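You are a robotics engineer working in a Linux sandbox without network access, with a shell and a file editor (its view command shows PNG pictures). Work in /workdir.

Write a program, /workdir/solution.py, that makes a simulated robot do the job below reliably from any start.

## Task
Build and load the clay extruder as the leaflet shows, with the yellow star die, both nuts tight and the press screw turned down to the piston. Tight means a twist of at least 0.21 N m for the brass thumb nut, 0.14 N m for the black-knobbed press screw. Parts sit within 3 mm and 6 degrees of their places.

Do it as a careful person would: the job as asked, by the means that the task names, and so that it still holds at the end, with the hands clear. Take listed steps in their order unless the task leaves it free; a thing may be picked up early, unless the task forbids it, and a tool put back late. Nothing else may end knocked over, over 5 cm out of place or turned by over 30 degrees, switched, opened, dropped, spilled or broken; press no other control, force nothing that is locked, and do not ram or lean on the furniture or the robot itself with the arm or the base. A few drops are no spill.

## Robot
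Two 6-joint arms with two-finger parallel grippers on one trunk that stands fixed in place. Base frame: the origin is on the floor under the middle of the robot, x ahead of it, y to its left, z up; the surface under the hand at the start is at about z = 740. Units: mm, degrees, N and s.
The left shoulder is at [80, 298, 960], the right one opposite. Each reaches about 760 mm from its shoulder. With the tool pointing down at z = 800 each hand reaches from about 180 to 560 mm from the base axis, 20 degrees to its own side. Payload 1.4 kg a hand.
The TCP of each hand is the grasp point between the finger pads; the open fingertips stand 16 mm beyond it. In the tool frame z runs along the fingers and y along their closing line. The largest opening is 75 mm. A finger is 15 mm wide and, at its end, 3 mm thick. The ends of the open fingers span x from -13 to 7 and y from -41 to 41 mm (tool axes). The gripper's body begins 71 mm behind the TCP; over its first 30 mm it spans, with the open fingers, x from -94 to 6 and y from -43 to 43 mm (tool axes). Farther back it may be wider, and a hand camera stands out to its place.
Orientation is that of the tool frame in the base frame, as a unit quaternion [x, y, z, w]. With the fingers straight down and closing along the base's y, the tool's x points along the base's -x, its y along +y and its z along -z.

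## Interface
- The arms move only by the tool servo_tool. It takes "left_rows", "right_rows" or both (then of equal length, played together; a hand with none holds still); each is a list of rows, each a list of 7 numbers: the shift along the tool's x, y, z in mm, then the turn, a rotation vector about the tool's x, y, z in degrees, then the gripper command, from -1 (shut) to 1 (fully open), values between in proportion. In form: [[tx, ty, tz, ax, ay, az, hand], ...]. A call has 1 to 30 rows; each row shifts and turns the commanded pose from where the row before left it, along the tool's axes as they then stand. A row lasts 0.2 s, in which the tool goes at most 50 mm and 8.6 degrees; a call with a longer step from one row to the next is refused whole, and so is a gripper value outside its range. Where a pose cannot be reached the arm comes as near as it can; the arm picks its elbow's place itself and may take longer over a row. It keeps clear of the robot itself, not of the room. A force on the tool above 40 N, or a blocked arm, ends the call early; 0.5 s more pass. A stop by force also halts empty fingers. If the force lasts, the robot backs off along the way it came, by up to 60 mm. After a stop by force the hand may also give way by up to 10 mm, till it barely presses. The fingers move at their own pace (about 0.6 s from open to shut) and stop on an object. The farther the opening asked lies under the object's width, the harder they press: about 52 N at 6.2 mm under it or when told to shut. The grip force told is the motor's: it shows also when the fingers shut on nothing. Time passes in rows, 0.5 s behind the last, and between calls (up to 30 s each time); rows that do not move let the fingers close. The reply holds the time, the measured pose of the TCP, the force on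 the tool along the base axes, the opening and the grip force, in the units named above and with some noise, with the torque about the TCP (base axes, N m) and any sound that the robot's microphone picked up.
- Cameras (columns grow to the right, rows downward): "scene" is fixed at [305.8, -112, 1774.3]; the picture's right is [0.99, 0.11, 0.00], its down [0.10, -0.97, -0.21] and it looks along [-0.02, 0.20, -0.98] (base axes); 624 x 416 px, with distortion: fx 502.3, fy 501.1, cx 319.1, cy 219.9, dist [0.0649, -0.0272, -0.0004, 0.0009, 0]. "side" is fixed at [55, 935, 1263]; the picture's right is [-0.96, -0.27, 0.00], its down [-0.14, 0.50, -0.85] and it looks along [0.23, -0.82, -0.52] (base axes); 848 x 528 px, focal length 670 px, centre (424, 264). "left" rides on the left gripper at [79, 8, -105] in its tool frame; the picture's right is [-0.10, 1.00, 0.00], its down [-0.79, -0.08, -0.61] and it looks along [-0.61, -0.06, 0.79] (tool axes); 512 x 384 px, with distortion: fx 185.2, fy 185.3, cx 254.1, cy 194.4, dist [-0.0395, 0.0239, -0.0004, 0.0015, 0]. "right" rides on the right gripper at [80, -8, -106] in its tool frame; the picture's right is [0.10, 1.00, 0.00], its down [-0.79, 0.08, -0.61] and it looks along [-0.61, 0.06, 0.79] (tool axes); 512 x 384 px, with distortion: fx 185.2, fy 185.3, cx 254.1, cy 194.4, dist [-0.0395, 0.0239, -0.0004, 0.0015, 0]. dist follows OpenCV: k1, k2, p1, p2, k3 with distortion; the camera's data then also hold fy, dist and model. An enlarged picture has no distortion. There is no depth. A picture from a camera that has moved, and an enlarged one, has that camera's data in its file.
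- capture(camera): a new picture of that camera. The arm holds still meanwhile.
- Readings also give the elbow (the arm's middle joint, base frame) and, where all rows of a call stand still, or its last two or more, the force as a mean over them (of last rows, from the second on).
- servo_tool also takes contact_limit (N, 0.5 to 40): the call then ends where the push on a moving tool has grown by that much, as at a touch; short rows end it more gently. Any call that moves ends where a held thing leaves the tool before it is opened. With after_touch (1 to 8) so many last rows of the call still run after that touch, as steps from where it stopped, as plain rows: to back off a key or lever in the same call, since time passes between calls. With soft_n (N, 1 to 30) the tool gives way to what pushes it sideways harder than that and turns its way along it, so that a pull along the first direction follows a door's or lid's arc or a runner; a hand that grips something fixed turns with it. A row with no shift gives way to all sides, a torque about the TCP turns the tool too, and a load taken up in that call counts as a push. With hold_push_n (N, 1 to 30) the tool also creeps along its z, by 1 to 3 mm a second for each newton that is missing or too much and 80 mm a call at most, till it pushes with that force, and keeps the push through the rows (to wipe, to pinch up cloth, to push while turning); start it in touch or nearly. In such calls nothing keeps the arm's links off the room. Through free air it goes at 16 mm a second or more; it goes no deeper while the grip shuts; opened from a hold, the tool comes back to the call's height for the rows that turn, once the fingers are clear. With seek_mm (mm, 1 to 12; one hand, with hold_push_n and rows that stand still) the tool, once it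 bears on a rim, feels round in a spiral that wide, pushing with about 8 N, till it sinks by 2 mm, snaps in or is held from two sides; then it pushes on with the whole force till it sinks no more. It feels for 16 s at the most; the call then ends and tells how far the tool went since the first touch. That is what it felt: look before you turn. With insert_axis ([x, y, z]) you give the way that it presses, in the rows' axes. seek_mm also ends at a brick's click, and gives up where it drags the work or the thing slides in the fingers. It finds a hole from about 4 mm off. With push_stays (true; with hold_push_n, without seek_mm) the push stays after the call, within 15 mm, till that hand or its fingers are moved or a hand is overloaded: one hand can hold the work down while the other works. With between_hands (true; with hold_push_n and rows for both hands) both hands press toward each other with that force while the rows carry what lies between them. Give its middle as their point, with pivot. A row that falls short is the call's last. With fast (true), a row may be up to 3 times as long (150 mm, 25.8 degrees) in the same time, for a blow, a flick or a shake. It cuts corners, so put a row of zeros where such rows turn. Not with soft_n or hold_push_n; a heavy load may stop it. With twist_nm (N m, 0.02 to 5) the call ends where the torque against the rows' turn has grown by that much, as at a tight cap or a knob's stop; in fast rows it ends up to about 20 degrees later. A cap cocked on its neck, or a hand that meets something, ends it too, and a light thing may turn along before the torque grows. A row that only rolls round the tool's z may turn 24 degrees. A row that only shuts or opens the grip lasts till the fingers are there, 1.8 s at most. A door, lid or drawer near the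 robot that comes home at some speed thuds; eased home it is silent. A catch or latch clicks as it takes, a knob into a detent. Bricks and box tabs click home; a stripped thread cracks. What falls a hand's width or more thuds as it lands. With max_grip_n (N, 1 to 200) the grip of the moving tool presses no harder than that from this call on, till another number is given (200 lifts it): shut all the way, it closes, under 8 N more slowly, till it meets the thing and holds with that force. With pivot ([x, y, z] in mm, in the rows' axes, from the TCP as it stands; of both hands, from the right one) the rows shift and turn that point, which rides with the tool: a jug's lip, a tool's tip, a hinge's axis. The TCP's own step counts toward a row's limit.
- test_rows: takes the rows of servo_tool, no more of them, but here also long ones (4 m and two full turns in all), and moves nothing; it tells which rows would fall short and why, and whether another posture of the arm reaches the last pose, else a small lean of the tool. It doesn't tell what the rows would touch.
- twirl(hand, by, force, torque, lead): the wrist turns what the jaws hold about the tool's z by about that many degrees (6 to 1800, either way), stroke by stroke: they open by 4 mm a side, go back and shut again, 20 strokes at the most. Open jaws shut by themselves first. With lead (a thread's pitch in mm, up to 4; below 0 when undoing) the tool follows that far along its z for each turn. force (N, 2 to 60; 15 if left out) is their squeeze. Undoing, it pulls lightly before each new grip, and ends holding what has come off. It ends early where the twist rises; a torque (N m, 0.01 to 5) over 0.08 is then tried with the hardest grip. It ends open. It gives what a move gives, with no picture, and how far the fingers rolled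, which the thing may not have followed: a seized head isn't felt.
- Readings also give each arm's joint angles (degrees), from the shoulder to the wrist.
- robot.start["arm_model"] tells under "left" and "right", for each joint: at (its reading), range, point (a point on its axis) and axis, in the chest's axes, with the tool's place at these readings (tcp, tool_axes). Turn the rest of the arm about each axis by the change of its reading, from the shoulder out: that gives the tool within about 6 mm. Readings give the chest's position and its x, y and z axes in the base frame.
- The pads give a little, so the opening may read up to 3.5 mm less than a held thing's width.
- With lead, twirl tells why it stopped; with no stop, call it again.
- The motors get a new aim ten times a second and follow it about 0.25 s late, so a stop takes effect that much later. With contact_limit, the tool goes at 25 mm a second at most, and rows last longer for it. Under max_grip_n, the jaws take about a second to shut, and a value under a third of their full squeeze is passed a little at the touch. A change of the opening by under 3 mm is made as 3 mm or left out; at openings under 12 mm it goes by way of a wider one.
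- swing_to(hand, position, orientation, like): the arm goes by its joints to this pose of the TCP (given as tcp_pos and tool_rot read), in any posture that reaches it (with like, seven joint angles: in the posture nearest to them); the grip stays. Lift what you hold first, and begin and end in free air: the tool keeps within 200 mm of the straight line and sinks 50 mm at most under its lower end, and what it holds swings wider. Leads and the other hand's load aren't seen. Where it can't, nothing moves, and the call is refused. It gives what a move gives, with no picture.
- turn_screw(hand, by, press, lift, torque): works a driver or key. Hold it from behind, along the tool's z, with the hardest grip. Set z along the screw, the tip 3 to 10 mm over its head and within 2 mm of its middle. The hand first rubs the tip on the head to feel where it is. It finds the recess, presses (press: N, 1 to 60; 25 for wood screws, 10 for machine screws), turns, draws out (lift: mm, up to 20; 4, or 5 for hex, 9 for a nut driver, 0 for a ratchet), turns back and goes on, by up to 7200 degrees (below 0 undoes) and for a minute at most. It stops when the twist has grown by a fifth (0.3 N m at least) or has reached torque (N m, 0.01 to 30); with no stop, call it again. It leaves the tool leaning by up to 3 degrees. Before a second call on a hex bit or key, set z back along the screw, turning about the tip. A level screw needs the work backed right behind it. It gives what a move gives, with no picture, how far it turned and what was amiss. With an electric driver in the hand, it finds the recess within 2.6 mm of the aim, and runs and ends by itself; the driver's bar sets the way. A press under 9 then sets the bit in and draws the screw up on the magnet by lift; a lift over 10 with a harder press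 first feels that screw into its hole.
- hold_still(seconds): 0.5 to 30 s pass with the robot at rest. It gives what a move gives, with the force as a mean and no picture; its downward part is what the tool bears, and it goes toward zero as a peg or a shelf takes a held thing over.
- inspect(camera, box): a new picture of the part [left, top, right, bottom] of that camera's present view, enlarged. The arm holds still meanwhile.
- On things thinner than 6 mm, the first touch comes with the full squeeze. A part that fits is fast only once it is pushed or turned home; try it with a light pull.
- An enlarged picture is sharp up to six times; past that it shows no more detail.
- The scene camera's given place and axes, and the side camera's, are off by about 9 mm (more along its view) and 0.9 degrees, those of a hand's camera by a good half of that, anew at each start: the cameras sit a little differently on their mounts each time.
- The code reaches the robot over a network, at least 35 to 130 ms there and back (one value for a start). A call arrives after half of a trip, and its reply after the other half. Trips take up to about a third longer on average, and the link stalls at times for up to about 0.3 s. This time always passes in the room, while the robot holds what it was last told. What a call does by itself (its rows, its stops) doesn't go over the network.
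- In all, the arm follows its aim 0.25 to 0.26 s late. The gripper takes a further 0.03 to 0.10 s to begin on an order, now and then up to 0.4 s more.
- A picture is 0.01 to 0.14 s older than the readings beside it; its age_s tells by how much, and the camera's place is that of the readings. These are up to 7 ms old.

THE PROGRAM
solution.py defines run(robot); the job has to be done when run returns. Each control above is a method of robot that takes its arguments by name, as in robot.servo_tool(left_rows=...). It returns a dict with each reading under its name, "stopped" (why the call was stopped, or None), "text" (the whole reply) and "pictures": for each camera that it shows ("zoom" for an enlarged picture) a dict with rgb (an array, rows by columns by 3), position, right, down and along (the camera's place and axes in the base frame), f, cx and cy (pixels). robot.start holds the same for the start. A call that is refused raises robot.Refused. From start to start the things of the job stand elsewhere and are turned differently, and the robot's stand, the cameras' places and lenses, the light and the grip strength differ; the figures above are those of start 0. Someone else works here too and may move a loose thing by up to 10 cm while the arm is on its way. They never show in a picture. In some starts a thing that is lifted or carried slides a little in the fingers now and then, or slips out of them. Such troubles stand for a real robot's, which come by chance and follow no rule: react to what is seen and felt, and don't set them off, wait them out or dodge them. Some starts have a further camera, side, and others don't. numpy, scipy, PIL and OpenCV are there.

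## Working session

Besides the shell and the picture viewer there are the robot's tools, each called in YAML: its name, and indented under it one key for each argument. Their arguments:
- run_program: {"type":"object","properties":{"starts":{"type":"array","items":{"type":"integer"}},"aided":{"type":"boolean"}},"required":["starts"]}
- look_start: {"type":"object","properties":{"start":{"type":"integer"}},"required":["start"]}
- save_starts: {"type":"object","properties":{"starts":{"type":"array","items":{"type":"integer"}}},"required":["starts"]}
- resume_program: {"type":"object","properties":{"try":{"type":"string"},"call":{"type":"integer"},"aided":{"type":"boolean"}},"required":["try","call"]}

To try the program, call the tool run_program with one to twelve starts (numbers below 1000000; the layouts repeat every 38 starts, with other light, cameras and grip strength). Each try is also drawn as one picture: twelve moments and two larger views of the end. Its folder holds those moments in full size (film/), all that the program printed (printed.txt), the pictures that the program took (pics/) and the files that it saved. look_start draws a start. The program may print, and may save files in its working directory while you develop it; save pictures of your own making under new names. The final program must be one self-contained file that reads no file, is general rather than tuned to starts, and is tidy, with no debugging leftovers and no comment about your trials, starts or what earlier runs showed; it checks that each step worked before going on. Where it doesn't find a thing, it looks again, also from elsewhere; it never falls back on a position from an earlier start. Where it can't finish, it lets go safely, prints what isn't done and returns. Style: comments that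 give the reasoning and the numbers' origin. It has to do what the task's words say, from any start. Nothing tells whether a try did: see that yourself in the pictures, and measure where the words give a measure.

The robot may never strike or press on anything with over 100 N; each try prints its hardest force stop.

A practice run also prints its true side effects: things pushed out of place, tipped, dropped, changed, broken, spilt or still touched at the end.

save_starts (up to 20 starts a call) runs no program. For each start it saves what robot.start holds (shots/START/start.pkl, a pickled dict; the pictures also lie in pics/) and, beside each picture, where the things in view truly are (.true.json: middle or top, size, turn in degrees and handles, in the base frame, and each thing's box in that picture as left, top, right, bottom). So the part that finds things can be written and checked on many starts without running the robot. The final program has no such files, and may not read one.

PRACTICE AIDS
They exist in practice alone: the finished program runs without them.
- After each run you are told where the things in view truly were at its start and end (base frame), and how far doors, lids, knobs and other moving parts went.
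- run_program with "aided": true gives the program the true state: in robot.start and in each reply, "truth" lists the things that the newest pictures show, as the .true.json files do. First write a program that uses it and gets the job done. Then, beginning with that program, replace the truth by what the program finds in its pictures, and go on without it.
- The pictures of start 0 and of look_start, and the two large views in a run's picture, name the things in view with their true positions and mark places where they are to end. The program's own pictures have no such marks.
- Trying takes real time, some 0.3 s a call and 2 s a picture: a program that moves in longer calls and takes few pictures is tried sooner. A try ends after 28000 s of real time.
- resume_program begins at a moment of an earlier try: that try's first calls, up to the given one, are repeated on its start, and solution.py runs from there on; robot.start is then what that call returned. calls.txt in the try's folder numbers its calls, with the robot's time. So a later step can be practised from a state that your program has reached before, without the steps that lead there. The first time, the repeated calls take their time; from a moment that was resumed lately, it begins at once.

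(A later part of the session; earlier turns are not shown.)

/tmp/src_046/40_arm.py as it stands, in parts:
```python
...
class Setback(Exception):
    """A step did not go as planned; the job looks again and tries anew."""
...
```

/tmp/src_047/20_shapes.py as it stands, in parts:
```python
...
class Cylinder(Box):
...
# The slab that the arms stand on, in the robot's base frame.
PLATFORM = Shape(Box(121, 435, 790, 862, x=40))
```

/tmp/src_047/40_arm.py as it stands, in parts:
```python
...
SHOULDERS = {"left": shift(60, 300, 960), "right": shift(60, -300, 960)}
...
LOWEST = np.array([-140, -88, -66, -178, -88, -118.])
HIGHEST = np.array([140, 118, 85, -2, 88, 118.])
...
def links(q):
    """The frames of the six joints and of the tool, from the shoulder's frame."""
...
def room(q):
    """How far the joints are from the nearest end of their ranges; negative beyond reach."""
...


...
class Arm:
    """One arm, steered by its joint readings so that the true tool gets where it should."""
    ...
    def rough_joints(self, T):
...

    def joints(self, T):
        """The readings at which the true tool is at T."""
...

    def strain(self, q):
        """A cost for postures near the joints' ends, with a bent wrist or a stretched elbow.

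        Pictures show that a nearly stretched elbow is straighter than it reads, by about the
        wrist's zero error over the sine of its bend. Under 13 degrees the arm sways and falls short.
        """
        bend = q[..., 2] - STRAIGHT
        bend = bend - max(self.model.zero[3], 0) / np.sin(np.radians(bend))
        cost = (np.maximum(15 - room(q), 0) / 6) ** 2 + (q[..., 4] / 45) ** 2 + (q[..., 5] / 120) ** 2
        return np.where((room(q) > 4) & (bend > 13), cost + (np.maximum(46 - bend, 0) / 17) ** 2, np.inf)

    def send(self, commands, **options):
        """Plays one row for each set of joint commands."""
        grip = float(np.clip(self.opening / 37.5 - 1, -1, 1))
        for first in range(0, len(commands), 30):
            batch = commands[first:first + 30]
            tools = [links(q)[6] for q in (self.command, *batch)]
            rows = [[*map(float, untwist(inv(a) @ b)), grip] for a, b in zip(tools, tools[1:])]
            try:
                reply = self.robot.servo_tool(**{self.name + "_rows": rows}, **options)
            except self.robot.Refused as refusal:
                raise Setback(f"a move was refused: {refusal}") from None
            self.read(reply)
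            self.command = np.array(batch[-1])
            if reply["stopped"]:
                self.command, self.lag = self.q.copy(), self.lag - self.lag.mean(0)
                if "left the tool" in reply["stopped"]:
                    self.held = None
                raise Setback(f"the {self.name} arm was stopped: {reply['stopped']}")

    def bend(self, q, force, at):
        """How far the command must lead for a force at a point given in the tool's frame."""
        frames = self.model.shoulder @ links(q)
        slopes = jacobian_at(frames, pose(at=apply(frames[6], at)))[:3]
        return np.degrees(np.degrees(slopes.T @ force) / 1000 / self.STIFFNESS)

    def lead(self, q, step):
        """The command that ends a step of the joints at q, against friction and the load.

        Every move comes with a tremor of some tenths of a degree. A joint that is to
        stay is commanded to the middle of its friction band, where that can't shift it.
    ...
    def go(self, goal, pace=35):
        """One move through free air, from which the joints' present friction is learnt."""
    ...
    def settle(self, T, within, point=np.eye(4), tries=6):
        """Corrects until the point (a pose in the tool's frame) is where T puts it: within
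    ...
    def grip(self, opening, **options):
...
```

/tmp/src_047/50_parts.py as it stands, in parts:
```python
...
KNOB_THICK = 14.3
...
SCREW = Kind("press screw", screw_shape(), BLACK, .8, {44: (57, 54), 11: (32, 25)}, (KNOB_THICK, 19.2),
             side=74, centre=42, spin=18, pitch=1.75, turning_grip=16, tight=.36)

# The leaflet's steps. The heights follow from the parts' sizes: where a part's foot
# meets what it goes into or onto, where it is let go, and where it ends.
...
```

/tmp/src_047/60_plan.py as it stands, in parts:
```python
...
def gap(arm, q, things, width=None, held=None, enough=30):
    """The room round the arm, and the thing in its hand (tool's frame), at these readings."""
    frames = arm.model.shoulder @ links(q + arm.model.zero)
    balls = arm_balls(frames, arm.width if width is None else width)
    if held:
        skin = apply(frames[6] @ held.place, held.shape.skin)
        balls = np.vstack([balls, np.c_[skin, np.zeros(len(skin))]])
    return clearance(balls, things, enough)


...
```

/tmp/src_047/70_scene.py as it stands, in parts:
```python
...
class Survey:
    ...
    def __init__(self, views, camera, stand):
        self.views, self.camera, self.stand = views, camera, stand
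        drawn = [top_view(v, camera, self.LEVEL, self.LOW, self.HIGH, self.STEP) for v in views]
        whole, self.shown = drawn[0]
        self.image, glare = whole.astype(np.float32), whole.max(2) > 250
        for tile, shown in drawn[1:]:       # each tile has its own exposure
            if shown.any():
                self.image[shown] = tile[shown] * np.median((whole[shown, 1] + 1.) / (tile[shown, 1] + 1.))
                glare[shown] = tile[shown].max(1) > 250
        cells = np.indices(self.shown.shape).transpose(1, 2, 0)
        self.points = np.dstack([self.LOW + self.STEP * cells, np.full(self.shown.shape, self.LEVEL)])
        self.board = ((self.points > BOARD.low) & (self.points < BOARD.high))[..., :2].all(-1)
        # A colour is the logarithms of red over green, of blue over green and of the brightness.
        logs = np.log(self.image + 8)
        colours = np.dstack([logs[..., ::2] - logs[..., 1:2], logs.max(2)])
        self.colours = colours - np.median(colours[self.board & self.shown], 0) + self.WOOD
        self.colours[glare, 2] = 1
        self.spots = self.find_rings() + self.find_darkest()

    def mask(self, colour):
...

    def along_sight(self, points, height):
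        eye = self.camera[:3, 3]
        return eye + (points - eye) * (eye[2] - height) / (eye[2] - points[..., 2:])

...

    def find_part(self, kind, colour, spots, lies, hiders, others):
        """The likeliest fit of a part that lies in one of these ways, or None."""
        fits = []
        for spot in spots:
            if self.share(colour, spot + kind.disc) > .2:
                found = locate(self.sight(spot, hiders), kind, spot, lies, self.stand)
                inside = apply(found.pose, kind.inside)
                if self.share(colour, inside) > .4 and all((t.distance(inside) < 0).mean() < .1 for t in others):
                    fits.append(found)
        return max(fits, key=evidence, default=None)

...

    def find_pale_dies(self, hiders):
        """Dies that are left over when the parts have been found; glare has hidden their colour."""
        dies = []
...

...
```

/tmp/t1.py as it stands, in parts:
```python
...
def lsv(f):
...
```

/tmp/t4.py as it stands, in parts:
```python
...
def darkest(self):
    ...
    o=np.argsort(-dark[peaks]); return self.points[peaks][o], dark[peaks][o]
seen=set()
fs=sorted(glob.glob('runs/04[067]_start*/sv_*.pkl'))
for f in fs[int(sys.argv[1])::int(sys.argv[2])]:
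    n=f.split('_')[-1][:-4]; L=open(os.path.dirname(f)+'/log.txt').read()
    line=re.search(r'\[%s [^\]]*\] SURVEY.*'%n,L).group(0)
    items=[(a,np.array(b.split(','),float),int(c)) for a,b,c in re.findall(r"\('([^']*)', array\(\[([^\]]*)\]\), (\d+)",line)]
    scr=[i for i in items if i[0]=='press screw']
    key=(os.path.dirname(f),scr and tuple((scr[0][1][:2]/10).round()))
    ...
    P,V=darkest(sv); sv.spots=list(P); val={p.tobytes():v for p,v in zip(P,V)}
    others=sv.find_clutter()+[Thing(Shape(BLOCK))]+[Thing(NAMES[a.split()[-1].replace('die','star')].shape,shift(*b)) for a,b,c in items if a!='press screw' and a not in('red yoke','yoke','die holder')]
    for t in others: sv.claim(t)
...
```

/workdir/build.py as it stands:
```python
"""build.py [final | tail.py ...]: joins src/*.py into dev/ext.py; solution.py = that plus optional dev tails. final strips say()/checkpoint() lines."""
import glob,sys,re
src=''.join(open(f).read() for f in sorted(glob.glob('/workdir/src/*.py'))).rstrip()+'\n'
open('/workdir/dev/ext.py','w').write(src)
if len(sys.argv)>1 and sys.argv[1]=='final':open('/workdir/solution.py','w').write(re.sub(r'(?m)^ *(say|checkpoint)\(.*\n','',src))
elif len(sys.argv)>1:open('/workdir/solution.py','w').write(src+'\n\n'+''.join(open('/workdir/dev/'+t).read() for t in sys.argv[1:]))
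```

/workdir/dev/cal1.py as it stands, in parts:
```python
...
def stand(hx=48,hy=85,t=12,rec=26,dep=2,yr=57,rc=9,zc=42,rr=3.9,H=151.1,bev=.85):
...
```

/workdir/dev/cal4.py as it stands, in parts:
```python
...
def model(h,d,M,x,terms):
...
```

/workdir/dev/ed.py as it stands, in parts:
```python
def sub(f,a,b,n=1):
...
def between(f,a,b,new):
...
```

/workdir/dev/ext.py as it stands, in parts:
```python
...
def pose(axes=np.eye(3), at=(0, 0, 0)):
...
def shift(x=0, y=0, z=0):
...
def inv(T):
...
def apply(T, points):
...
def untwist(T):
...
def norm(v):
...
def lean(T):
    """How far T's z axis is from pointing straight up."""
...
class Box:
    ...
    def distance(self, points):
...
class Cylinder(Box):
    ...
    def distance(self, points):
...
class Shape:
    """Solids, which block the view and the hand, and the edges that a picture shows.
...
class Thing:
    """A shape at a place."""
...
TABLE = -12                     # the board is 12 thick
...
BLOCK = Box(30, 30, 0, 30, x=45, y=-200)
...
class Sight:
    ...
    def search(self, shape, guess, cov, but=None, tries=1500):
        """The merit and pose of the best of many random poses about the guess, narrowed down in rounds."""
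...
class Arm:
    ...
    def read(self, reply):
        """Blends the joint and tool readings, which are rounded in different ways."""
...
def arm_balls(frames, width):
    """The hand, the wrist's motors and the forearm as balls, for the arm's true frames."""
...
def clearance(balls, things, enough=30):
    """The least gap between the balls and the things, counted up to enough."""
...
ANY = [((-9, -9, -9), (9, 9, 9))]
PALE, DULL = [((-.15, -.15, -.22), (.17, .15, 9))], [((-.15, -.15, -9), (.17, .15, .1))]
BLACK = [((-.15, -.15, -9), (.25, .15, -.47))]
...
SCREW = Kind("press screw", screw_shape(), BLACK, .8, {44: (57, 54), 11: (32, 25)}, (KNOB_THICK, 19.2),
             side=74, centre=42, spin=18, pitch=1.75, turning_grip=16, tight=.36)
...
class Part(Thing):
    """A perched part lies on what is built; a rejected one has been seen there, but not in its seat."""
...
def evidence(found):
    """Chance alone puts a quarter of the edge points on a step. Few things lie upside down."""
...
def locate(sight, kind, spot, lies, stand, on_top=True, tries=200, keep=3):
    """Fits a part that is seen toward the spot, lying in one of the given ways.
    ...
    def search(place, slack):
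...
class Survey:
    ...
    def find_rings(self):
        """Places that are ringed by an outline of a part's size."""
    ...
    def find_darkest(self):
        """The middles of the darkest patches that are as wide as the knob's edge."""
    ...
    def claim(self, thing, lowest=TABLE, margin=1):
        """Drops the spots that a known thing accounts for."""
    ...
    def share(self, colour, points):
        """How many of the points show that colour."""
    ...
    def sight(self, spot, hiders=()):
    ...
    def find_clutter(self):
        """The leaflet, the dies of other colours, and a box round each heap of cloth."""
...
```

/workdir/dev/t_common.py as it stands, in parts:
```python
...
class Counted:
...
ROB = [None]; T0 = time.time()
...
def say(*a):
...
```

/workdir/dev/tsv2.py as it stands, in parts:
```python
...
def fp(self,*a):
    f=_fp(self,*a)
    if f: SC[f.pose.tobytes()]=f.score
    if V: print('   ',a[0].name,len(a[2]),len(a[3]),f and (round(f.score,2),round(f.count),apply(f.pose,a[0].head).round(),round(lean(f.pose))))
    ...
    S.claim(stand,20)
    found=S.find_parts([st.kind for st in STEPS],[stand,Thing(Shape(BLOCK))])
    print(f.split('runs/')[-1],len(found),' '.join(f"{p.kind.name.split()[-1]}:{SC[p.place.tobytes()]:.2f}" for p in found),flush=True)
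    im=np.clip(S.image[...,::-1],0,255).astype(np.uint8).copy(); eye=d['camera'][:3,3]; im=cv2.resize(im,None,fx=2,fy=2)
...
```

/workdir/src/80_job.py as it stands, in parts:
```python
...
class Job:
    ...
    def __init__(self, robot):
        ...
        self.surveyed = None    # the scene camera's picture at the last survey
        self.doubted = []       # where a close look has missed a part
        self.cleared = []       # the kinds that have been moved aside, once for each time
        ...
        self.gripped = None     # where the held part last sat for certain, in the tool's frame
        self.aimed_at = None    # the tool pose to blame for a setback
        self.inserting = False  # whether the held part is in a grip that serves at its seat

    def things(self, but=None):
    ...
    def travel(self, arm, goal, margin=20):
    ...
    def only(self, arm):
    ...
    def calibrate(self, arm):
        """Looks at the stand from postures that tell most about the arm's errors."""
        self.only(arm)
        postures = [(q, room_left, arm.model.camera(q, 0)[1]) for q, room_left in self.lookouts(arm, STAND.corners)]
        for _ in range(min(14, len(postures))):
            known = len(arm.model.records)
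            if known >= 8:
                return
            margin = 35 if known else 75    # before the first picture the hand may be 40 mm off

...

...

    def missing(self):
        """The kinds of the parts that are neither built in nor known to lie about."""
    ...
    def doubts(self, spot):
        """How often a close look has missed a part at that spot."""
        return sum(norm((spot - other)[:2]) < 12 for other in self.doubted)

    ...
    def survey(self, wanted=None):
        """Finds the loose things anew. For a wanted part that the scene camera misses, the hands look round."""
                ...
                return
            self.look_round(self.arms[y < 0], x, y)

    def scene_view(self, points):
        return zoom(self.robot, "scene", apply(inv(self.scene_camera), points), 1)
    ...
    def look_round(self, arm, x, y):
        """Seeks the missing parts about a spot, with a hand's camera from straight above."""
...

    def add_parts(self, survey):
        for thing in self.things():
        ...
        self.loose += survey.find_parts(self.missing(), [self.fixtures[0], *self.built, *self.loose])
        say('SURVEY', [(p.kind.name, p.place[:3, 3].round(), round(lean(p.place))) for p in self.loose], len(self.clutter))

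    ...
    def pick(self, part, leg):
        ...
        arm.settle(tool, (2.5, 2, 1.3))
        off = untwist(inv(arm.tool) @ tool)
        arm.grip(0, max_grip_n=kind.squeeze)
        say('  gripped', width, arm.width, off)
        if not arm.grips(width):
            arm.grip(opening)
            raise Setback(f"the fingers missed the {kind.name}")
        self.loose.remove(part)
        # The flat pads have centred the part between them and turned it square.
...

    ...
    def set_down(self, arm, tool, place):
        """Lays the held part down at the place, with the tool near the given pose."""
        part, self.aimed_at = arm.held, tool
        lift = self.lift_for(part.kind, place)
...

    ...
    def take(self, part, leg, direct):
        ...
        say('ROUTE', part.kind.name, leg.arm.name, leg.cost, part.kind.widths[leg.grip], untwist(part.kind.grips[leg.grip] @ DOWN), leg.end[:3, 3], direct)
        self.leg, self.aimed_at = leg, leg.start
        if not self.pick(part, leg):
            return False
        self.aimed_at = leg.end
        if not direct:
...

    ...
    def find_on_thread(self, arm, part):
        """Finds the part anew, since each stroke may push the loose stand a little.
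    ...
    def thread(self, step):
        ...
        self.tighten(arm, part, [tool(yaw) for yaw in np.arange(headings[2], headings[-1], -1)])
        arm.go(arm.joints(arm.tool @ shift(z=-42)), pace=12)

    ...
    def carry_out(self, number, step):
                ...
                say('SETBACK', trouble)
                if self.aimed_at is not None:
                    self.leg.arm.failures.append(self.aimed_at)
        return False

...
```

```bash
cd /workdir && cat > /tmp/t6.py <<'E'
exec(open('/tmp/t4.py').read().split("seen=set()")[0])
seen=set(); fs=[]
for f in sorted(glob.glob('runs/04[067]_start*/sv_*.pkl')):
    n=f.split('_')[-1][:-4]; L=open(os.path.dirname(f)+'/log.txt').read()
    line=re.search(r'\[%s [^\]]*\] SURVEY.*'%n,L).group(0)
    items=[(a,np.array(b.split(','),float),int(c)) for a,b,c in re.findall(r"\('([^']*)', array\(\[([^\]]*)\]\), (\d+)",line)]
    scr=[i for i in items if i[0]=='press screw']
    key=(os.path.dirname(f),scr and tuple((scr[0][1][:2]/25).round()))
    if str(key) in seen: continue
    seen.add(str(key)); fs.append((f,items,scr))
for f,items,scr in fs[int(sys.argv[1])::int(sys.argv[2])]:
    sv=lsv(f)
    if len(sv.views)<8: continue
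    P,V=darkest(sv); R=sv.find_rings(); D=sv.find_darkest()
    others=sv.find_clutter()+[Thing(Shape(BLOCK))]+[Thing(NAMES[a.split()[-1].replace('die','star')].shape,shift(*b)) for a,b,c in items if a!='press screw' and a not in('red yoke','yoke','die holder')]
    out=[]
    for tag,spots in (('ring',R),('old',D),('hat',list(P[V>.25]))):
        sv.spots=spots
        for t in others: sv.claim(t)
        sv.claim(Thing(Shape(Box(48,85,0,140)),sv.stand.place))
        fits=[locate(sv.sight(s),SCREW,s,SCREW.lies,sv.stand) for s in sv.spots if sv.share(BLACK,s+SCREW.disc)>.15]
        if fits:
            fit=max(fits,key=evidence)
            out.append(f"{tag}{len(fits)} s{fit.score:.2f} e{evidence(fit):.0f} b{sv.share(BLACK,apply(fit.pose,SCREW.inside)):.1f} d{norm((fit.pose[:3,3]-scr[0][1])[:2]) if scr else -1:.0f} l{lean(fit.pose):.0f}")
    print(f[5:-4],' | '.join(out),flush=True)
E
(timeout 570 python3 /tmp/t6.py 0 2 > /tmp/s0.txt 2>&1 &); timeout 570 python3 /tmp/t6.py 1 2 > /tmp/s15.txt 2>&1; sleep 8; cat /tmp/s0.txt /tmp/s15.txt | sort | sed 's/_start/_/; s/0\././g' | cut -c1-130
```

```text
040_38/sv_15 ring1 s.47 e35 b1.0 d0 l74 | old3 s.41 e25 b1.0 d3 l74 | hat3 s.41 e26 b1.0 d3 l74
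040_40/sv_121 ring3 s.44 e29 b.9 d0 l73 | old4 s.46 e32 b.8 d3 l73 | hat4 s.47 e34 b.8 d3 l73
040_43/sv_15 ring2 s.60 e60 b.8 d0 l74 | old4 s.60 e60 b.8 d0 l74 | hat8 s.61 e57 b.8 d0 l74
040_44/sv_123 ring2 s.58 e56 b.8 d0 l74 | old6 s.58 e54 b.8 d1 l72 | hat4 s.58 e54 b.8 d1 l72
040_45/sv_125 ring2 s.56 e50 b.4 d0 l76 | old6 s.51 e43 b.4 d0 l76 | hat3 s.56 e51 b.4 d0 l76
040_45/sv_877 ring2 s.55 e48 b.9 d1 l74 | old6 s.55 e48 b1.0 d1 l74 | hat2 s.55 e48 b1.0 d0 l74
040_46/sv_123 ring3 s.57 e53 b.7 d0 l73 | old4 s.27 e4 b1.0 d145 l98 | hat9 s.52 e40 b.7 d1 l73
040_49/sv_118 ring3 s.33 e13 b.2 d390 l75 | old4 s.60 e60 b.8 d0 l87 | hat6 s.61 e62 b.8 d0 l87
040_49/sv_15 ring5 s.52 e44 b.5 d0 l73 | old4 s.34 e15 b.6 d15 l75 | hat5 s.40 e25 b.5 d13 l72
040_49/sv_807 ring4 s.59 e57 b.9 d0 l73 | old4 s.48 e39 b.8 d4 l74 | hat3 s.57 e51 b.9 d0 l74
040_50/sv_119 ring3 s.56 e53 b.9 d1 l75 | old4 s.56 e53 b.9 d1 l75 | hat6 s.56 e53 b.8 d1 l75
040_50/sv_15 ring3 s.62 e58 b.9 d0 l74 | old4 s.58 e52 b.9 d4 l74 | hat6 s.58 e53 b.9 d4 l74
040_51/sv_119 ring2 s.48 e37 b.8 d0 l74 | old5 s.49 e39 b.8 d0 l74 | hat2 s.49 e39 b.8 d0 l74
040_52/sv_119 ring3 s.48 e37 b1.0 d0 l73 | old3 s.47 e35 b1.0 d7 l90 | hat7 s.48 e37 b.9 d0 l73
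040_53/sv_15 ring3 s.48 e37 b.8 d0 l74 | old4 s.38 e20 b.8 d0 l73 | hat4 s.48 e37 b.8 d0 l74
040_53/sv_335 ring3 s.50 e40 b.9 d0 l74 | old3 s.47 e37 b.9 d0 l75 | hat4 s.47 e37 b.9 d0 l75
040_6/sv_122 ring2 s.62 e62 b.7 d0 l73 | old2 s.54 e49 b.7 d2 l73 | hat3 s.62 e61 b.7 d0 l73
046_43/sv_15 ring2 s.61 e61 b.8 d0 l74 | old4 s.60 e60 b.8 d0 l74 | hat8 s.60 e57 b.8 d0 l74
046_52/sv_15 ring3 s.46 e35 b.9 d8 l73 | old3 s.47 e36 b1.0 d0 l90 | hat7 s.48 e38 b1.0 d2 l89
046_76/sv_15 ring1 s.46 e33 b.9 d0 l74 | old6 s.38 e21 b.8 d138 l73 | hat3 s.37 e20 b.9 d2 l72
046_77/sv_15 ring2 s.52 e44 b.9 d0 l71 | old4 s.25 e-0 b.6 d49 l1 | hat3 s.31 e9 b.6 d27 l65
046_77/sv_847 ring2 s.44 e31 b.9 d3 l74 | old4 s.50 e40 b.9 d0 l73 | hat1 s.45 e32 b.9 d1 l73
046_79/sv_15 ring3 s.50 e41 b1.0 d1 l73 | old2 s.51 e42 b1.0 d0 l74 | hat6 s.52 e44 b1.0 d1 l73
046_79/sv_804 ring2 s.44 e31 b.8 d1 l74 | old1 s.42 e26 b.8 d2 l73 | hat1 s.44 e31 b.8 d1 l74
046_80/sv_15 ring4 s.60 e56 b.7 d0 l63 | old4 s.42 e24 b.3 d67 l179 | hat5 s.60 e57 b.7 d0 l63
046_80/sv_251 ring5 s.57 e53 b1.0 d0 l75 | old4 s.57 e52 b1.0 d0 l75 | hat4 s.57 e53 b1.0 d0 l75
046_82/sv_147 ring2 s.64 e62 b.9 d0 l74 | old3 s.65 e65 b.9 d0 l74 | hat7 s.65 e65 b.9 d0 l74
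046_83/sv_120 ring1 s.51 e42 b.8 d0 l75 | old2 s.25 e-0 b.9 d9 l74 | hat2 s.28 e5 b.1 d88 l89
046_83/sv_15 ring2 s.47 e33 b.4 d1 l73 | old2 s.26 e1 b.6 d8 l78 | hat2 s.45 e32 b.5 d1 l74
046_85/sv_118 ring2 s.55 e48 b.8 d0 l74 | old5 s.36 e19 b.9 d66 l87 | hat5 s.40 e26 b.8 d3 l74
046_85/sv_15 ring1 s.51 e44 b.9 d0 l75 | old5 s.51 e42 b.9 d0 l75 | hat3 s.51 e42 b.9 d1 l75
046_87/sv_119 ring4 s.40 e25 b.9 d8 l78 | old5 s.45 e34 b.8 d0 l86 | hat8 s.45 e33 b.8 d1 l86
046_87/sv_15 ring5 s.56 e48 b.5 d0 l74 | old5 s.55 e50 b.5 d0 l74 | hat9 s.57 e50 b.5 d1 l74
046_90/sv_1005 ring1 s.46 e30 b.7 d0 l179 | old1 s.16 e-12 b.8 d11 l179 | hat1 s.47 e30 b.7 d0 l179
046_90/sv_1068 old1 s.28 e3 b.7 d-1 l0 | hat2 s.31 e7 b.7 d-1 l180
046_90/sv_1135 ring1 s.41 e22 b.7 d6 l179 | old2 s.24 e-1 b.7 d12 l0 | hat2 s.41 e23 b.7 d6 l179
046_90/sv_1171 ring1 s.42 e23 b.7 d0 l179 | old1 s.16 e-9 b.8 d12 l0 | hat2 s.29 e6 b.1 d652 l68
046_90/sv_15 ring2 s.45 e33 b.8 d0 l75 | old1 s.42 e27 b.8 d1 l74 | hat3 s.42 e27 b.8 d1 l74
046_90/sv_845 old2 s.53 e45 b1.0 d1 l75 | hat2 s.30 e8 b.9 d15 l73
046_90/sv_889 ring1 s.41 e21 b.7 d29 l179 | old1 s.26 e1 b.7 d28 l1 | hat1 s.24 e-1 b.7 d27 l0
046_90/sv_915 ring1 s.41 e21 b.7 d0 l179 | old1 s.25 e0 b.7 d6 l1 | hat1 s.24 e-1 b.7 d6 l0
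046_92/sv_15 ring3 s.39 e23 b.8 d2 l74 | old5 s.55 e49 b.9 d0 l75 | hat15 s.56 e50 b.9 d1 l75
047_120/sv_124 old3 s.59 e55 b.9 d0 l73 | hat3 s.60 e56 b.9 d0 l73
047_125/sv_132 ring4 s.52 e44 b.7 d0 l86 | old4 s.45 e33 b.8 d2 l87 | hat5 s.45 e33 b.8 d2 l87
047_125/sv_15 ring3 s.49 e38 b.9 d1 l75 | old4 s.40 e26 b1.0 d1 l74 | hat5 s.49 e39 b1.0 d1 l75
047_125/sv_809 ring1 s.55 e52 b.9 d0 l74 | old3 s.57 e53 b.9 d1 l74 | hat4 s.56 e52 b.9 d1 l74
047_128/sv_15 ring3 s.56 e50 b.9 d0 l74 | old3 s.48 e37 b.9 d3 l73 | hat7 s.48 e37 b.9 d4 l72
047_128/sv_820 ring3 s.57 e54 b.9 d1 l77 | old3 s.44 e31 b.9 d2 l65 | hat6 s.56 e54 b.9 d1 l77
047_128/sv_901 ring3 s.57 e53 b.5 d0 l74 | old4 s.56 e54 b.5 d0 l73 | hat6 s.51 e42 b.5 d1 l73
047_129/sv_1010 old1 s.18 e-12 b.7 d-1 l62 | hat2 s.33 e13 b1.0 d-1 l71
047_129/sv_149 ring2 s.55 e48 b.9 d1 l74 | old2 s.54 e46 b.9 d1 l75 | hat2 s.54 e47 b.9 d1 l74
047_129/sv_15 ring2 s.51 e41 b.8 d0 l75 | old2 s.25 e0 b.0 d221 l83 | hat2 s.51 e41 b.8 d0 l75
047_20/sv_15 ring3 s.41 e26 b.9 d2 l60 | old1 s.44 e33 b.9 d0 l68 | hat11 s.39 e24 b.9 d1 l71
047_20/sv_822 ring3 s.46 e27 b.6 d0 l180 | old3 s.46 e27 b.6 d0 l180 | hat13 s.46 e27 b.6 d0 l180
047_21/sv_143 ring5 s.55 e51 b.9 d1 l75 | old5 s.55 e50 b.9 d0 l73 | hat4 s.55 e50 b.9 d0 l73
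047_21/sv_15 ring5 s.51 e44 b.6 d1 l76 | old5 s.30 e8 b.6 d183 l73 | hat4 s.44 e33 b.5 d2 l74
047_22/sv_15 ring1 s.65 e63 b1.0 d0 l63 | old2 s.65 e66 b1.0 d0 l63 | hat2 s.65 e63 b1.0 d0 l63
047_22/sv_172 ring3 s.45 e32 b1.0 d0 l73 | old2 s.45 e32 b1.0 d1 l73 | hat1 s.31 e10 b.9 d104 l74
047_23/sv_15 ring2 s.58 e54 b.7 d0 l86 | old3 s.58 e54 b.7 d0 l86 | hat3 s.58 e54 b.7 d0 l86
047_24/sv_122 ring3 s.56 e50 b1.0 d0 l74 | old2 s.55 e50 b1.0 d1 l74 | hat3 s.56 e50 b1.0 d0 l74
047_25/sv_1004 old4 s.24 e-2 b.7 d-1 l73 | hat10 s.53 e47 b.3 d-1 l74
047_25/sv_15 ring3 s.43 e28 b.7 d0 l87 | old4 s.32 e10 b.8 d61 l178 | hat15 s.36 e18 b.0 d275 l76
047_25/sv_805 ring2 s.44 e32 b.6 d0 l86 | old4 s.30 e8 b.6 d80 l64 | hat10 s.36 e17 b.8 d15 l88
047_25/sv_929 old4 s.26 e1 b.9 d320 l87 | hat10 s.53 e46 b.3 d354 l74
047_26/sv_1056 ring2 s.45 e31 b.7 d1 l73 | old2 s.46 e34 b1.0 d0 l73 | hat13 s.47 e36 b1.0 d1 l73
047_26/sv_1144 ring4 s.64 e61 b1.0 d1 l74 | old4 s.64 e61 b1.0 d1 l74 | hat16 s.49 e38 b1.0 d3 l70
```

```bash
cd /workdir && cat dev/ed.py && python3 - <<'E'
exec(open('/workdir/dev/ed.py').read())
sub('20_shapes.py','''PLATFORM = Shape(Box(121, 435, 790, 862, x=40))
''','''PLATFORM = Shape(Box(121, 435, 790, 862, x=40))
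# What the robot keeps its hands out of, as test_rows tells: the slab and a column at each shoulder.
BODY = Thing(Shape(*PLATFORM.solids, *(Cylinder(64, 862, 1010, 60, y) for y in (300, -300))))
''')
sub('60_plan.py','''    """The room round the arm, and the thing in its hand (tool's frame), at these readings."""
    frames = arm.model.shoulder @ links(q + arm.model.zero)
    balls = arm_balls(frames, arm.width if width is None else width)
''','''    """The room round the arm, and the thing in its hand (tool's frame), at these readings."""
    frames, width = arm.model.shoulder @ links(q + arm.model.zero), arm.width if width is None else width
    balls = arm_balls(frames, width)
    # The robot keeps clear of itself by its readings, wherever the hand truly is.
    enough = clearance(arm_balls(SHOULDERS[arm.name] @ links(q), width), [BODY], enough)
''')
sub('40_arm.py','''        for first in range(0, len(commands), 30):
            batch = commands[first:first + 30]
''','''        for first in range(0, len(commands), 30):
            batch = np.clip(commands[first:first + 30], LOWEST + .3, HIGHEST - .3)
''')
sub('40_arm.py','''                raise Setback(f"the {self.name} arm was stopped: {reply['stopped']}")
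''','''                raise Setback(f"the {self.name} arm was stopped: {reply['stopped']}")
            if "out of reach" in reply["text"]:
                return self.restart()

    def restart(self):
        """Rows go on from the robot's own command, which is unknown once it has cut a move short.
        A swing to where the hand already is makes it known again."""
        self.command, self.lag = self.q.copy(), self.lag - self.lag.mean(0)
        with suppress(self.robot.Refused):
            self.read(self.robot.swing_to(hand=self.name, position=self.reply["tcp_pos"],
                                          orientation=self.reply["tool_rot"], like=self.reply["joint angles"]))
''')
E
grep -n "class Cylinder" -A12 src/20_shapes.py; cat > dev/t_sync.py <<'E'
def run(robot):
    robot = ROB[0] = Counted(robot)
    arm = Arm(robot, 'left')
    A, B = np.array([20, 0, 10, -20, 0, 0.]), np.array([40, 10, 0, -30, 10, 30.])
    def probe(tag):
        for q in (A, B, A):
            arm.send(np.linspace(arm.command, q, 25)[1:]); arm.read(robot.hold_still(seconds=.5)); print(tag, arm.trail)
    probe('before')
    for goal in ([-17.92, -15.49, 54.67, -45.2, -0.56, 2.63], [0, -25, 50, -25, 0, 0]):
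        arm.send(np.linspace(arm.command, goal, 30)[1:]); print('q', arm.q, 'cmd', arm.command, robot.last['text'][:300].replace('\n', ' | '))
        probe('after')
    arm.send(np.linspace(arm.command, [10, -10, 0, 5, 0, 0], 30)[1:]); print('q', arm.q, 'cmd', arm.command)
    probe('limit')
E
python3 build.py t_common.py t_sync.py
```

```text
def sub(f,a,b,n=1):
    s=open(f).read(); assert a in s,(f,a); open(f,'w').write(s.replace(a,b,n))
def between(f,a,b,new):
    s=open(f).read(); i=s.index(a); j=s.index(b,i) if b else len(s); open(f,'w').write(s[:i]+new+s[j:])
import os; os.chdir('/workdir/src')
20:class Cylinder(Box):
21-    def __init__(self, radius, bottom, top, x=0, y=0):
22-        super().__init__(radius, radius, bottom, top, x, y)
23-        self.radius, self.axis = radius, np.array([x, y], float)
24-
25-    def span(self, start, way):
26-        off, flat = start[:, :2] - self.axis, way[:, :2]
27-        a, b = (flat ** 2).sum(1), (off * flat).sum(1)
28-        root = np.sqrt(np.maximum(b * b - a * ((off ** 2).sum(1) - self.radius ** 2), 0))
29-        low, high = ((z[2] - start[:, 2]) / way[:, 2] for z in (self.low, self.high))
30-        return (np.maximum((-b - root) / a, np.minimum(low, high)),
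31-                np.minimum((-b + root) / a, np.maximum(low, high)))
32-
```

run_program:
  starts: [0]
  aided: true

```text
start 0: the program ran to its end; ended at 97 s after 29 calls; force stops 0; side effects: none; picture: runs/049_start0/film.png
truly, at the start (base frame, mm): white catch tile middle [243.0, 205.0, 758.0], turned -90.0 degrees; silver die holder middle [262.0, 478.0, 758.0], turned 166.0 degrees; yellow star die middle [477.0, 147.0, 758.0], turned -162.0 degrees; aluminium barrel middle [343.0, 285.0, 782.0], turned -90.0 degrees; terracotta clay slug middle [258.0, 340.0, 772.0], turned -169.0 degrees; black piston middle [421.0, 391.0, 764.0], turned -174.0 degrees; steel spacer tube middle [438.0, 280.0, 789.0], turned -90.0 degrees; steel spacer tube middle [438.0, 350.0, 789.0], turned -90.0 degrees; red yoke middle [354.0, -65.0, 759.0], turned 97.0 degrees; brass thumb nut middle [291.0, -203.0, 759.0], turned 71.0 degrees; brass thumb nut middle [465.0, -135.0, 759.0], turned -75.0 degrees; black-knobbed press screw middle [529.0, -16.0, 755.0], turned -2.0 degrees; green strip die middle [238.0, -35.0, 758.0], turned -90.0 degrees; blue coil die middle [238.0, 125.0, 758.0], turned -90.0 degrees; extruder parts board middle [338.0, 120.0, 761.0], turned -90.0 degrees; red extruder stand middle [383.0, 120.0, 827.0], turned -90.0 degrees
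truly, at the end (base frame, mm): white catch tile middle [243.0, 205.0, 758.0], turned -90.0 degrees; silver die holder middle [262.0, 478.0, 758.0], turned 166.0 degrees; yellow star die middle [477.0, 147.0, 758.0], turned -162.0 degrees; aluminium barrel middle [343.0, 285.0, 782.0], turned -90.0 degrees; terracotta clay slug middle [258.0, 340.0, 772.0], turned -169.0 degrees; black piston middle [421.0, 391.0, 764.0], turned -174.0 degrees; steel spacer tube middle [438.0, 280.0, 789.0], turned -90.0 degrees; steel spacer tube middle [438.0, 350.0, 789.0], turned -90.0 degrees; red yoke middle [354.0, -65.0, 759.0], turned 97.0 degrees; brass thumb nut middle [291.0, -203.0, 759.0], turned 71.0 degrees; brass thumb nut middle [465.0, -135.0, 759.0], turned -75.0 degrees; black-knobbed press screw middle [529.0, -16.0, 755.0], turned -2.0 degrees; green strip die middle [238.0, -35.0, 758.0], turned -90.0 degrees; blue coil die middle [238.0, 125.0, 758.0], turned -90.0 degrees; extruder parts board middle [338.0, 120.0, 761.0], turned -90.0 degrees; red extruder stand middle [383.0, 120.0, 827.0], turned -90.0 degrees
before [ 0.02 -0.48 -0.67  1.    0.21 -0.01]
before [-0.33 -0.9   0.83  0.9  -0.61 -0.39]
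before [ 0.29  0.3  -0.32 -0.31  0.4   0.5 ]
q [-13.42 -13.19  48.71 -41.24  -0.52   2.58] cmd [-13.53 -13.21  48.73 -41.3   -0.42   2.58] time_s: 25.8 | left_tcp_pos: [228.7, 256.2, 880.0] | left_tool_rot: [0.095, 0.994, -0.012, 0.049] | left_ft_force: [0.7, -0.2, 0.3] | left_ft_torque: [0.02, -0.01, -0.01] | left_grip_width: 75.0 | left_grasp_force: 0.0 | left_joint angles: [13.4, -13.2, 0.0, 138.7, 48.8, 89.5, 2.6] | left_elbow: [20.9, 309.1, 1216.
after [-0.46 -0.6   0.81 -1.01  0.13  0.17]
after [-0.28 -0.51  0.28  0.59 -0.68 -0.5 ]
after [ 0.3   0.56 -0.11 -0.99  0.53  0.17]
q [  3.38 -21.28  44.02 -23.58  -0.01  -0.02] cmd [  3.29 -21.29  44.04 -23.67  -0.02  -0.09] time_s: 51.6 | left_tcp_pos: [192.6, 307.8, 925.7] | left_tool_rot: [-0.029, 1.0, 0.0, 0.007] | left_ft_force: [-0.2, 0.5, 0.0] | left_ft_torque: [-0.02, 0.02, -0.01] | left_grip_width: 75.0 | left_grasp_force: 0.1 | left_joint angles: [-3.4, -21.3, 0.0, 134.0, 66.4, 90.0, 0.0] | left_elbow: [-16.0, 295.9, 1206.1] | 
after [-0.32 -0.42  0.58 -0.7   0.29 -0.01]
after [-0.07 -0.68  0.79  0.27 -0.69 -0.6 ]
after [ 0.19  0.43  0.05 -0.77  0.69  0.38]
q [ 9.9  -9.52  0.58 -2.7   0.11  0.21] cmd [ 10.  -10.    0.   -2.3   0.    0. ]
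limit [-0.3  -0.58 -0.43  0.78  0.21  0.09]
limit [-0.02 -0.84  0.96  0.79 -0.7  -0.57]
limit [ 0.11  0.45 -0.11 -0.95  0.72  0.69]
```

```bash
cd /workdir && python3 - <<'E'
exec(open('/workdir/dev/ed.py').read())
# --- survey
sub('70_scene.py','self.spots = self.find_rings() + self.find_darkest()','self.spots = self.find_rings() + self.find_darkest() + self.find_dark_blobs()')
sub('70_scene.py','''    def along_sight(self''','''    def find_dark_blobs(self):
        """The middles of grey patches up to 50 mm wide that are darker than all round them."""
        light = cv2.GaussianBlur(np.log(self.image.max(2) + 8), (0, 0), 1)
        dark = cv2.morphologyEx(light, cv2.MORPH_BLACKHAT, cv2.getStructuringElement(cv2.MORPH_ELLIPSE, (35, 35)))
        dark = cv2.GaussianBlur(dark * self.mask(DULL), (0, 0), 5)
        return list(self.points[(dark == cv2.dilate(dark, np.ones((21, 21)))) & (dark > .25)])

    def along_sight(self''')
between('70_scene.py','    def find_part(self','    def find_pale_dies','''    def find_part(self, kind, colour, spots, lies, hiders, others, doubts=lambda spot: 0):
        """The likeliest fit of a part that lies in one of these ways, or None.
        A fit counts for less each time that a hand has found nothing there."""
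        fits = []
        for spot in spots:
            if self.share(colour, spot + kind.disc) > .2:
                found = locate(self.sight(spot, hiders), kind, spot, lies, self.stand)
                inside = apply(found.pose, kind.inside)
                if self.share(colour, inside) > .4 and all((t.distance(inside) < 0).mean() < .1 for t in others):
                    fits.append(found._replace(score=found.score * .78 ** doubts(Part(kind, found.pose).middle)))
        # At a picture's border, a few edge points may fit anything.
        return max((found for found in fits if evidence(found) > 8), key=evidence, default=None)

    def find_parts(self, kinds, hiders, doubts):
        """Most parts stand upright and are found at once. The rest are sought at spots that seemed
        accounted for, then in any colour since glare may bleach them, and last in any position."""
        parts, left, all_spots = [], sorted(kinds, key=lambda kind: -kind.shape.reach), self.spots
        for free, enough in (("", .55), ("spot", .6), ("colour", .6), ("position", .4), ("position, colour", .5),
                             ("position", .33)):
            for kind in [k for k in left if k is not SCREW or "position" in free]:
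                found = self.find_part(kind, ANY if "colour" in free else kind.colour,
                                       all_spots if "spot" in free else self.spots,
                                       [T for T in kind.lies if lean(T) < 1 or "position" in free],
                                       hiders, hiders + parts, doubts)
                if found and found.score > enough:
                    parts.append(Part(kind, found.pose))
                    self.claim(parts[-1])
                    left.remove(kind)
        return parts

''')
between('80_job.py','    def add_parts(self',"        say('SURVEY'",'''    def add_parts(self, survey, wary=True):
        for thing in self.things():
            survey.claim(thing, 20 if thing is self.stand else TABLE)
        self.loose += survey.find_parts(self.missing(), [self.fixtures[0], *self.built, *self.loose],
                                        lambda spot: wary * self.doubts(spot))
''')
sub('80_job.py','''            self.look_round(self.arms[y < 0], x, y)
''','''            self.look_round(self.arms[y < 0], x, y)
        self.add_parts(survey, wary=False)
''')
sub('80_job.py','''            arm.grip(opening)
            raise Setback(f"the fingers missed''','''            arm.grip(opening)
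            self.doubted.append(part.middle)
            raise Setback(f"the fingers missed''')
sub('80_job.py','''        off = untwist(inv(arm.tool) @ tool)
        arm.grip(0''','''        off = untwist(inv(arm.tool) @ tool)
        if norm(off[:3]) > 7:
            raise Setback(f"the hand does not get to the {kind.name}")
        arm.grip(0''')
sub('80_job.py','self.doubted = []       # where a close look has missed a part','self.doubted = []       # where a close look or a grip has missed a part')
sub('80_job.py','"""How often a close look has missed a part at that spot."""','"""How often a part has been missed at that spot."""')
# --- thread approach
sub('40_arm.py','''    def strain(self, q):''','''    def behind(self, T, length):
        """The pose T drawn back along the fingers, by that length or as far as the arm reaches."""
        while length > 0 and room(self.rough_joints(T @ shift(z=-length))) < 3:
            length -= 3
        return T @ shift(z=-length)

    def strain(self, q):''')
sub('80_job.py','''        self.only(arm)
        arm.opening = kind.width + 14
        self.travel(arm, arm.joints(tool(headings[0]) @ shift(z=-42)))
        self.find_on_thread(arm, part)
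        arm.settle(tool(headings[0]) @ shift(z=-25), (3, 2, 5), tries=2)
''','''        self.only(arm)
        arm.opening, self.aimed_at = kind.width + 14, (arm, tool(headings[1]))
        self.travel(arm, arm.joints(arm.behind(tool(headings[0]), 42)))
        self.find_on_thread(arm, part)
        arm.settle(arm.behind(tool(headings[0]), 25), (3, 2, 5), tries=2)
''')
sub('80_job.py','arm.go(arm.joints(arm.tool @ shift(z=-42)), pace=12)','arm.go(arm.joints(arm.behind(arm.tool, 42)), pace=12)')
sub('80_job.py','# the tool pose to blame for a setback','# the arm and the tool pose to blame for a setback')
sub('80_job.py','part, self.aimed_at = arm.held, tool','part, self.aimed_at = arm.held, (arm, tool)')
sub('80_job.py','self.leg, self.aimed_at = leg, leg.start','self.leg, self.aimed_at = leg, (leg.arm, leg.start)')
sub('80_job.py','self.aimed_at = leg.end','self.aimed_at = leg.arm, leg.end')
sub('80_job.py','''                if self.aimed_at is not None:
                    self.leg.arm.failures.append(self.aimed_at)
''','''                if self.aimed_at:
                    arm, tool = self.aimed_at
                    arm.failures.append(tool)
''')
E
grep -n "aimed_at" src/*.py; cat dev/sv.py | head -30
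```

```text
src/80_job.py:19:        self.aimed_at = None    # the arm and the tool pose to blame for a setback
src/80_job.py:411:        part, self.aimed_at = arm.held, (arm, tool)
src/80_job.py:451:        self.leg, self.aimed_at = leg, (leg.arm, leg.start)
src/80_job.py:454:        self.aimed_at = leg.arm, leg.end
src/80_job.py:791:        arm.opening, self.aimed_at = kind.width + 14, (arm, tool(headings[1]))
src/80_job.py:873:                self.aimed_at = None
src/80_job.py:885:                    self.aimed_at = None
src/80_job.py:892:                if self.aimed_at:
src/80_job.py:893:                    arm, tool = self.aimed_at
exec(open('/workdir/dev/off.py').read())
import glob
def mkview(t): 
    png,f,c=t; return View(dict(rgb=cv2.imdecode(png,1),f=f,cx=c[0]+.5,cy=c[1]+.5,right=[1,0,0],down=[0,1,0],along=[0,0,1],position=[0,0,0]))
SURV={int(f.split('start')[1].split('/')[0]):f for f in sorted(glob.glob('/workdir/runs/0*/survey.pkl'))}
def survey_data(s):
    d=pickle.load(open(SURV[s],'rb')); d['views']=[mkview(v) for v in d['views']]
    S=np.mean([t['centre'] for t in d['truth'] if 'spacer' in t['name']],0)-(55,195,37)
    d['S']=S; d['parts']=[(k,np.array(t['centre'])-S,t) for t in d['truth'] for n,k in NAMES.items() if n in t['name']]
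    return d
def close_data(s):
    out=[]
    for c in pickle.load(open(SURV[s].replace('survey','close'),'rb')):
        out.append((c['name'],c['middle'],Sight([mkview(c['views'][0])],c['camera'],c['doubt'],[Thing(finger_shape(round(c['width'])),c['tool'])])))
    return out
```

```bash
cd /workdir && python3 - <<'E'
exec(open('/workdir/dev/ed.py').read())
sub('50_parts.py','''side=74, centre=42, spin=18, pitch=1.75, turning_grip=16, tight=.36)
''','''side=74, centre=42, spin=18, pitch=1.75, turning_grip=16, tight=.36)
SCREW.grip_costs[SCREW.widths == KNOB_THICK] += 10      # the knob's faces leave the pads only its rim
''')
s=open('/workdir/dev/tsv2.py').read()
s=s.replace("[stand,Thing(Shape(BLOCK))])\n","[stand,Thing(Shape(BLOCK))],lambda s:0)\n").replace("=f.score","=f").replace("{SC[p.place.tobytes()]:.2f}","{SC[p.place.tobytes()].score:.2f}/{evidence(SC[p.place.tobytes()]):.0f}")
s=s.replace("    print(f.split('runs/')[-1],len(found),","    n=f.split('_')[-1][:-4]; line=re.search(r'\\[%s [^\\]]*\\] SURVEY.*'%n,open(os.path.dirname(f)+'/log.txt').read()).group(0)\n    items=[(a,np.array(b.split(','),float)) for a,b,c in re.findall(r\"\\('([^']*)', array\\(\\[([^\\]]*)\\]\\), (\\d+)\",line)]\n    print(f.split('runs/')[-1],len(found),'DIFF',[(p.kind.name,p.place[:3,3].round()) for p in found if min([norm(b-p.place[:3,3]) for a,b in items if a==p.kind.name],default=99)>6],")
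open('/workdir/dev/tsv2.py','w').write(s)
E
python3 build.py t_common.py t_run.py; F=$(ls runs/04[67]_start*/sv_15.pkl); (timeout 570 python3 dev/tsv2.py $(echo "$F" | sed -n '1~2p') > /tmp/s0.txt 2>&1 &); timeout 570 python3 dev/tsv2.py $(echo "$F" | sed -n '2~2p') > /tmp/s15.txt 2>&1; sleep 10; cat /tmp/s0.txt /tmp/s15.txt | sort | sed 's/_start/_/; s/0\././g; s/[a-z]*://g' | cut -c1-190
```

```text
046_43/sv_15.pkl 12 DIFF [] .84/159 .83/130 .77/105 .85/60 .84/59 .75/46 .62/41 .70/40 .66/44 .87/57 .86/56 .62/60
046_52/sv_15.pkl 12 DIFF [] .81/151 .83/129 .81/112 .79/54 .79/54 .77/44 .71/40 .60/36 .88/58 .85/55 .48/38 .69/49
046_76/sv_15.pkl 12 DIFF [] .82/152 .91/146 .79/105 .82/57 .78/53 .65/33 .55/32 .68/38 .64/38 .95/63 .84/54 .46/33
046_77/sv_15.pkl 12 DIFF [] .86/164 .86/138 .78/82 .74/49 .70/45 .73/41 .63/41 .68/38 .66/40 .85/55 .84/54 .52/44
046_79/sv_15.pkl 12 DIFF [('piston', array([123., 254.,  -7.]))] .78/143 .81/127 .75/93 .88/61 .70/45 .60/29 .66/43 .71/41 .56/30 .77/48 .70/42 .52/44
046_80/sv_15.pkl 12 DIFF [] .81/151 .77/86 .79/104 .79/54 .72/47 .61/34 .68/45 .64/38 .79/49 .76/47 .67/37 .60/57
046_82/sv_15.pkl 12 DIFF [] .80/147 .92/149 .77/105 .79/55 .79/54 .68/36 .65/45 .70/40 .66/43 .85/55 .85/55 .70/75
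046_83/sv_15.pkl 12 DIFF [] .78/142 .82/130 .77/95 .90/64 .63/38 .66/31 .71/40 .62/36 .83/54 .74/45 .47/35 .59/38
046_85/sv_15.pkl 12 DIFF [] .80/149 .85/134 .78/107 .80/55 .78/53 .77/48 .66/37 .65/42 .94/62 .88/57 .51/42 .53/30
046_87/sv_15.pkl 12 DIFF [] .77/139 .86/136 .76/100 .77/52 .76/51 .72/39 .60/37 .68/39 .66/42 .86/56 .83/54 .55/50
046_90/sv_15.pkl 12 DIFF [] .84/158 .84/133 .80/104 .77/52 .72/47 .70/34 .61/32 .56/30 .85/55 .83/54 .45/33 .64/44
046_92/sv_15.pkl 12 DIFF [] .83/156 .90/138 .76/101 .85/60 .83/58 .76/43 .56/33 .72/42 .65/45 .90/60 .56/50 .62/45
047_120/sv_15.pkl 12 DIFF [] .81/147 .84/132 .91/108 .72/46 .92/33 .69/37 .69/46 .75/45 .73/47 .83/53 .82/52 .58/55
047_125/sv_15.pkl 12 DIFF [] .77/139 .86/137 .81/106 .64/39 .63/38 .70/38 .57/34 .70/40 .64/38 .87/58 .79/50 .49/39
047_128/sv_15.pkl 12 DIFF [] .82/154 .88/142 .79/109 .83/58 .83/58 .80/50 .74/43 .59/35 .86/56 .83/54 .56/50 .68/48
047_129/sv_15.pkl 12 DIFF [] .81/151 .86/137 .78/96 .90/63 .69/44 .74/37 .64/41 .70/40 .69/43 .79/50 .51/41 .77/63
047_20/sv_15.pkl 12 DIFF [] .78/143 .85/136 .70/84 .79/54 .78/53 .74/42 .72/42 .55/29 .79/50 .76/47 .44/33 .62/41
047_21/sv_15.pkl 12 DIFF [] .81/147 .86/138 .79/108 .82/57 .79/54 .62/31 .72/41 .69/50 .86/56 .84/54 .52/44 .49/25
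047_22/sv_15.pkl 12 DIFF [] .84/154 .83/132 .76/97 .70/45 .67/42 .64/33 .62/39 .61/36 .76/47 .74/45 .72/41 .65/66
047_23/sv_15.pkl 12 DIFF [] .83/156 .82/128 .76/97 .64/39 .64/39 .74/41 .73/51 .69/39 .80/51 .79/50 .58/54 .52/27
047_24/sv_15.pkl 12 DIFF [] .81/144 .84/130 .75/94 .71/46 .68/43 .69/37 .69/39 .62/36 .87/57 .81/52 .57/49 .55/33
047_25/sv_15.pkl 12 DIFF [] .81/151 .85/136 .82/105 .74/49 .63/38 .69/33 .61/38 .66/36 .59/33 .83/54 .81/51 .43/28
047_26/sv_15.pkl 12 DIFF [] .80/148 .92/150 .71/89 .85/60 .83/58 .81/43 .63/40 .74/46 .80/51 .73/46 .52/46 .47/23
047_27/sv_15.pkl 12 DIFF [] .83/156 .83/130 .77/95 .70/45 .66/41 .78/44 .60/37 .67/37 .87/57 .74/45 .41/25 .52/29
```

```bash
cd /workdir && grep -h "SURVEY\|piston" runs/046_start79/log.txt | cut -c1-700 | head -4; python3 dev/tsv2.py runs/046_start79/sv_15.pkl -v | grep -i piston | cut -c1-200; python3 -c "
import cv2; im=cv2.imread('/tmp/sv.png'); cv2.imwrite('/tmp/m.png',im[100:600,700:1400])"
```

```text
[15 8s 32r] SURVEY [('die holder', array([-119.,  391.,   -2.]), 6), ('yoke', array([ -85., -198.,    0.]), 0), ('barrel', array([-143.,  148.,    0.]), 0), ('spacer', array([ 52., 229.,   0.]), 2), ('spacer', array([ 55., 160.,  -0.]), 0), ('white tile', array([-134.,  -72.,    0.]), 0), ('clay slug', array([  7., 269.,   0.]), 1), ('yellow star die', array([103., -20.,  -1.]), 5), ('piston', array([131., 254., -12.]), 0), ('thumb nut', array([  40., -309.,    0.]), 0), ('thumb nut', array([-114., -365.,    0.]), 0), ('press screw', array([   5., -127.,    5.]), 74)] 4
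[66 91s 117r]    change piston 0.0 0.05937816
[107 151s 198r]    change piston 0.0 0.07241438
[153 220s 319r]    change piston 0.0 0.07166949
    piston 13 1 (np.float64(0.56), 98, array([127., 254.,   4.]), 20)
046_start79/sv_15.pkl 12 DIFF [('piston', array([123., 254.,  -7.]))] holder:0.78/143 yoke:0.81/127 barrel:0.75/93 spacer:0.88/61 spacer:0.70/45 tile:0.60/29 slug:0.66/43 die:0.71/41 piston:0.56/30 nu
```

View /tmp/m.png

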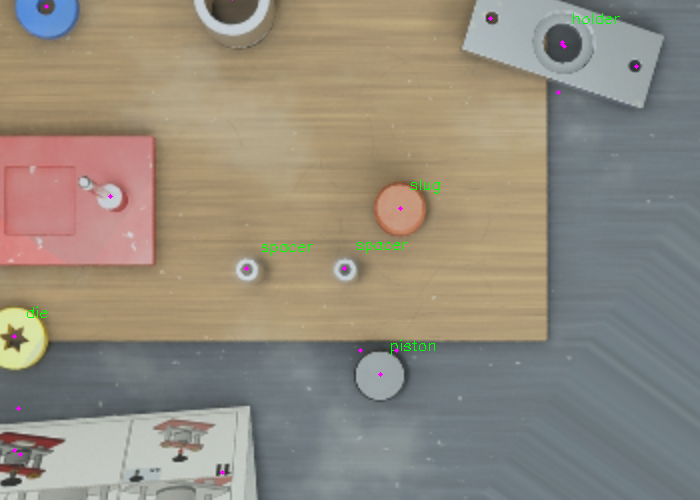

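```bash
cd /workdir && python3 build.py t_common.py t_run.py && rm -rf /tmp/src_050 && cp -r src /tmp/src_050
df -h /workdir | tail -1
```

```text
/dev/vda        252G   41G   41G  51% /
```

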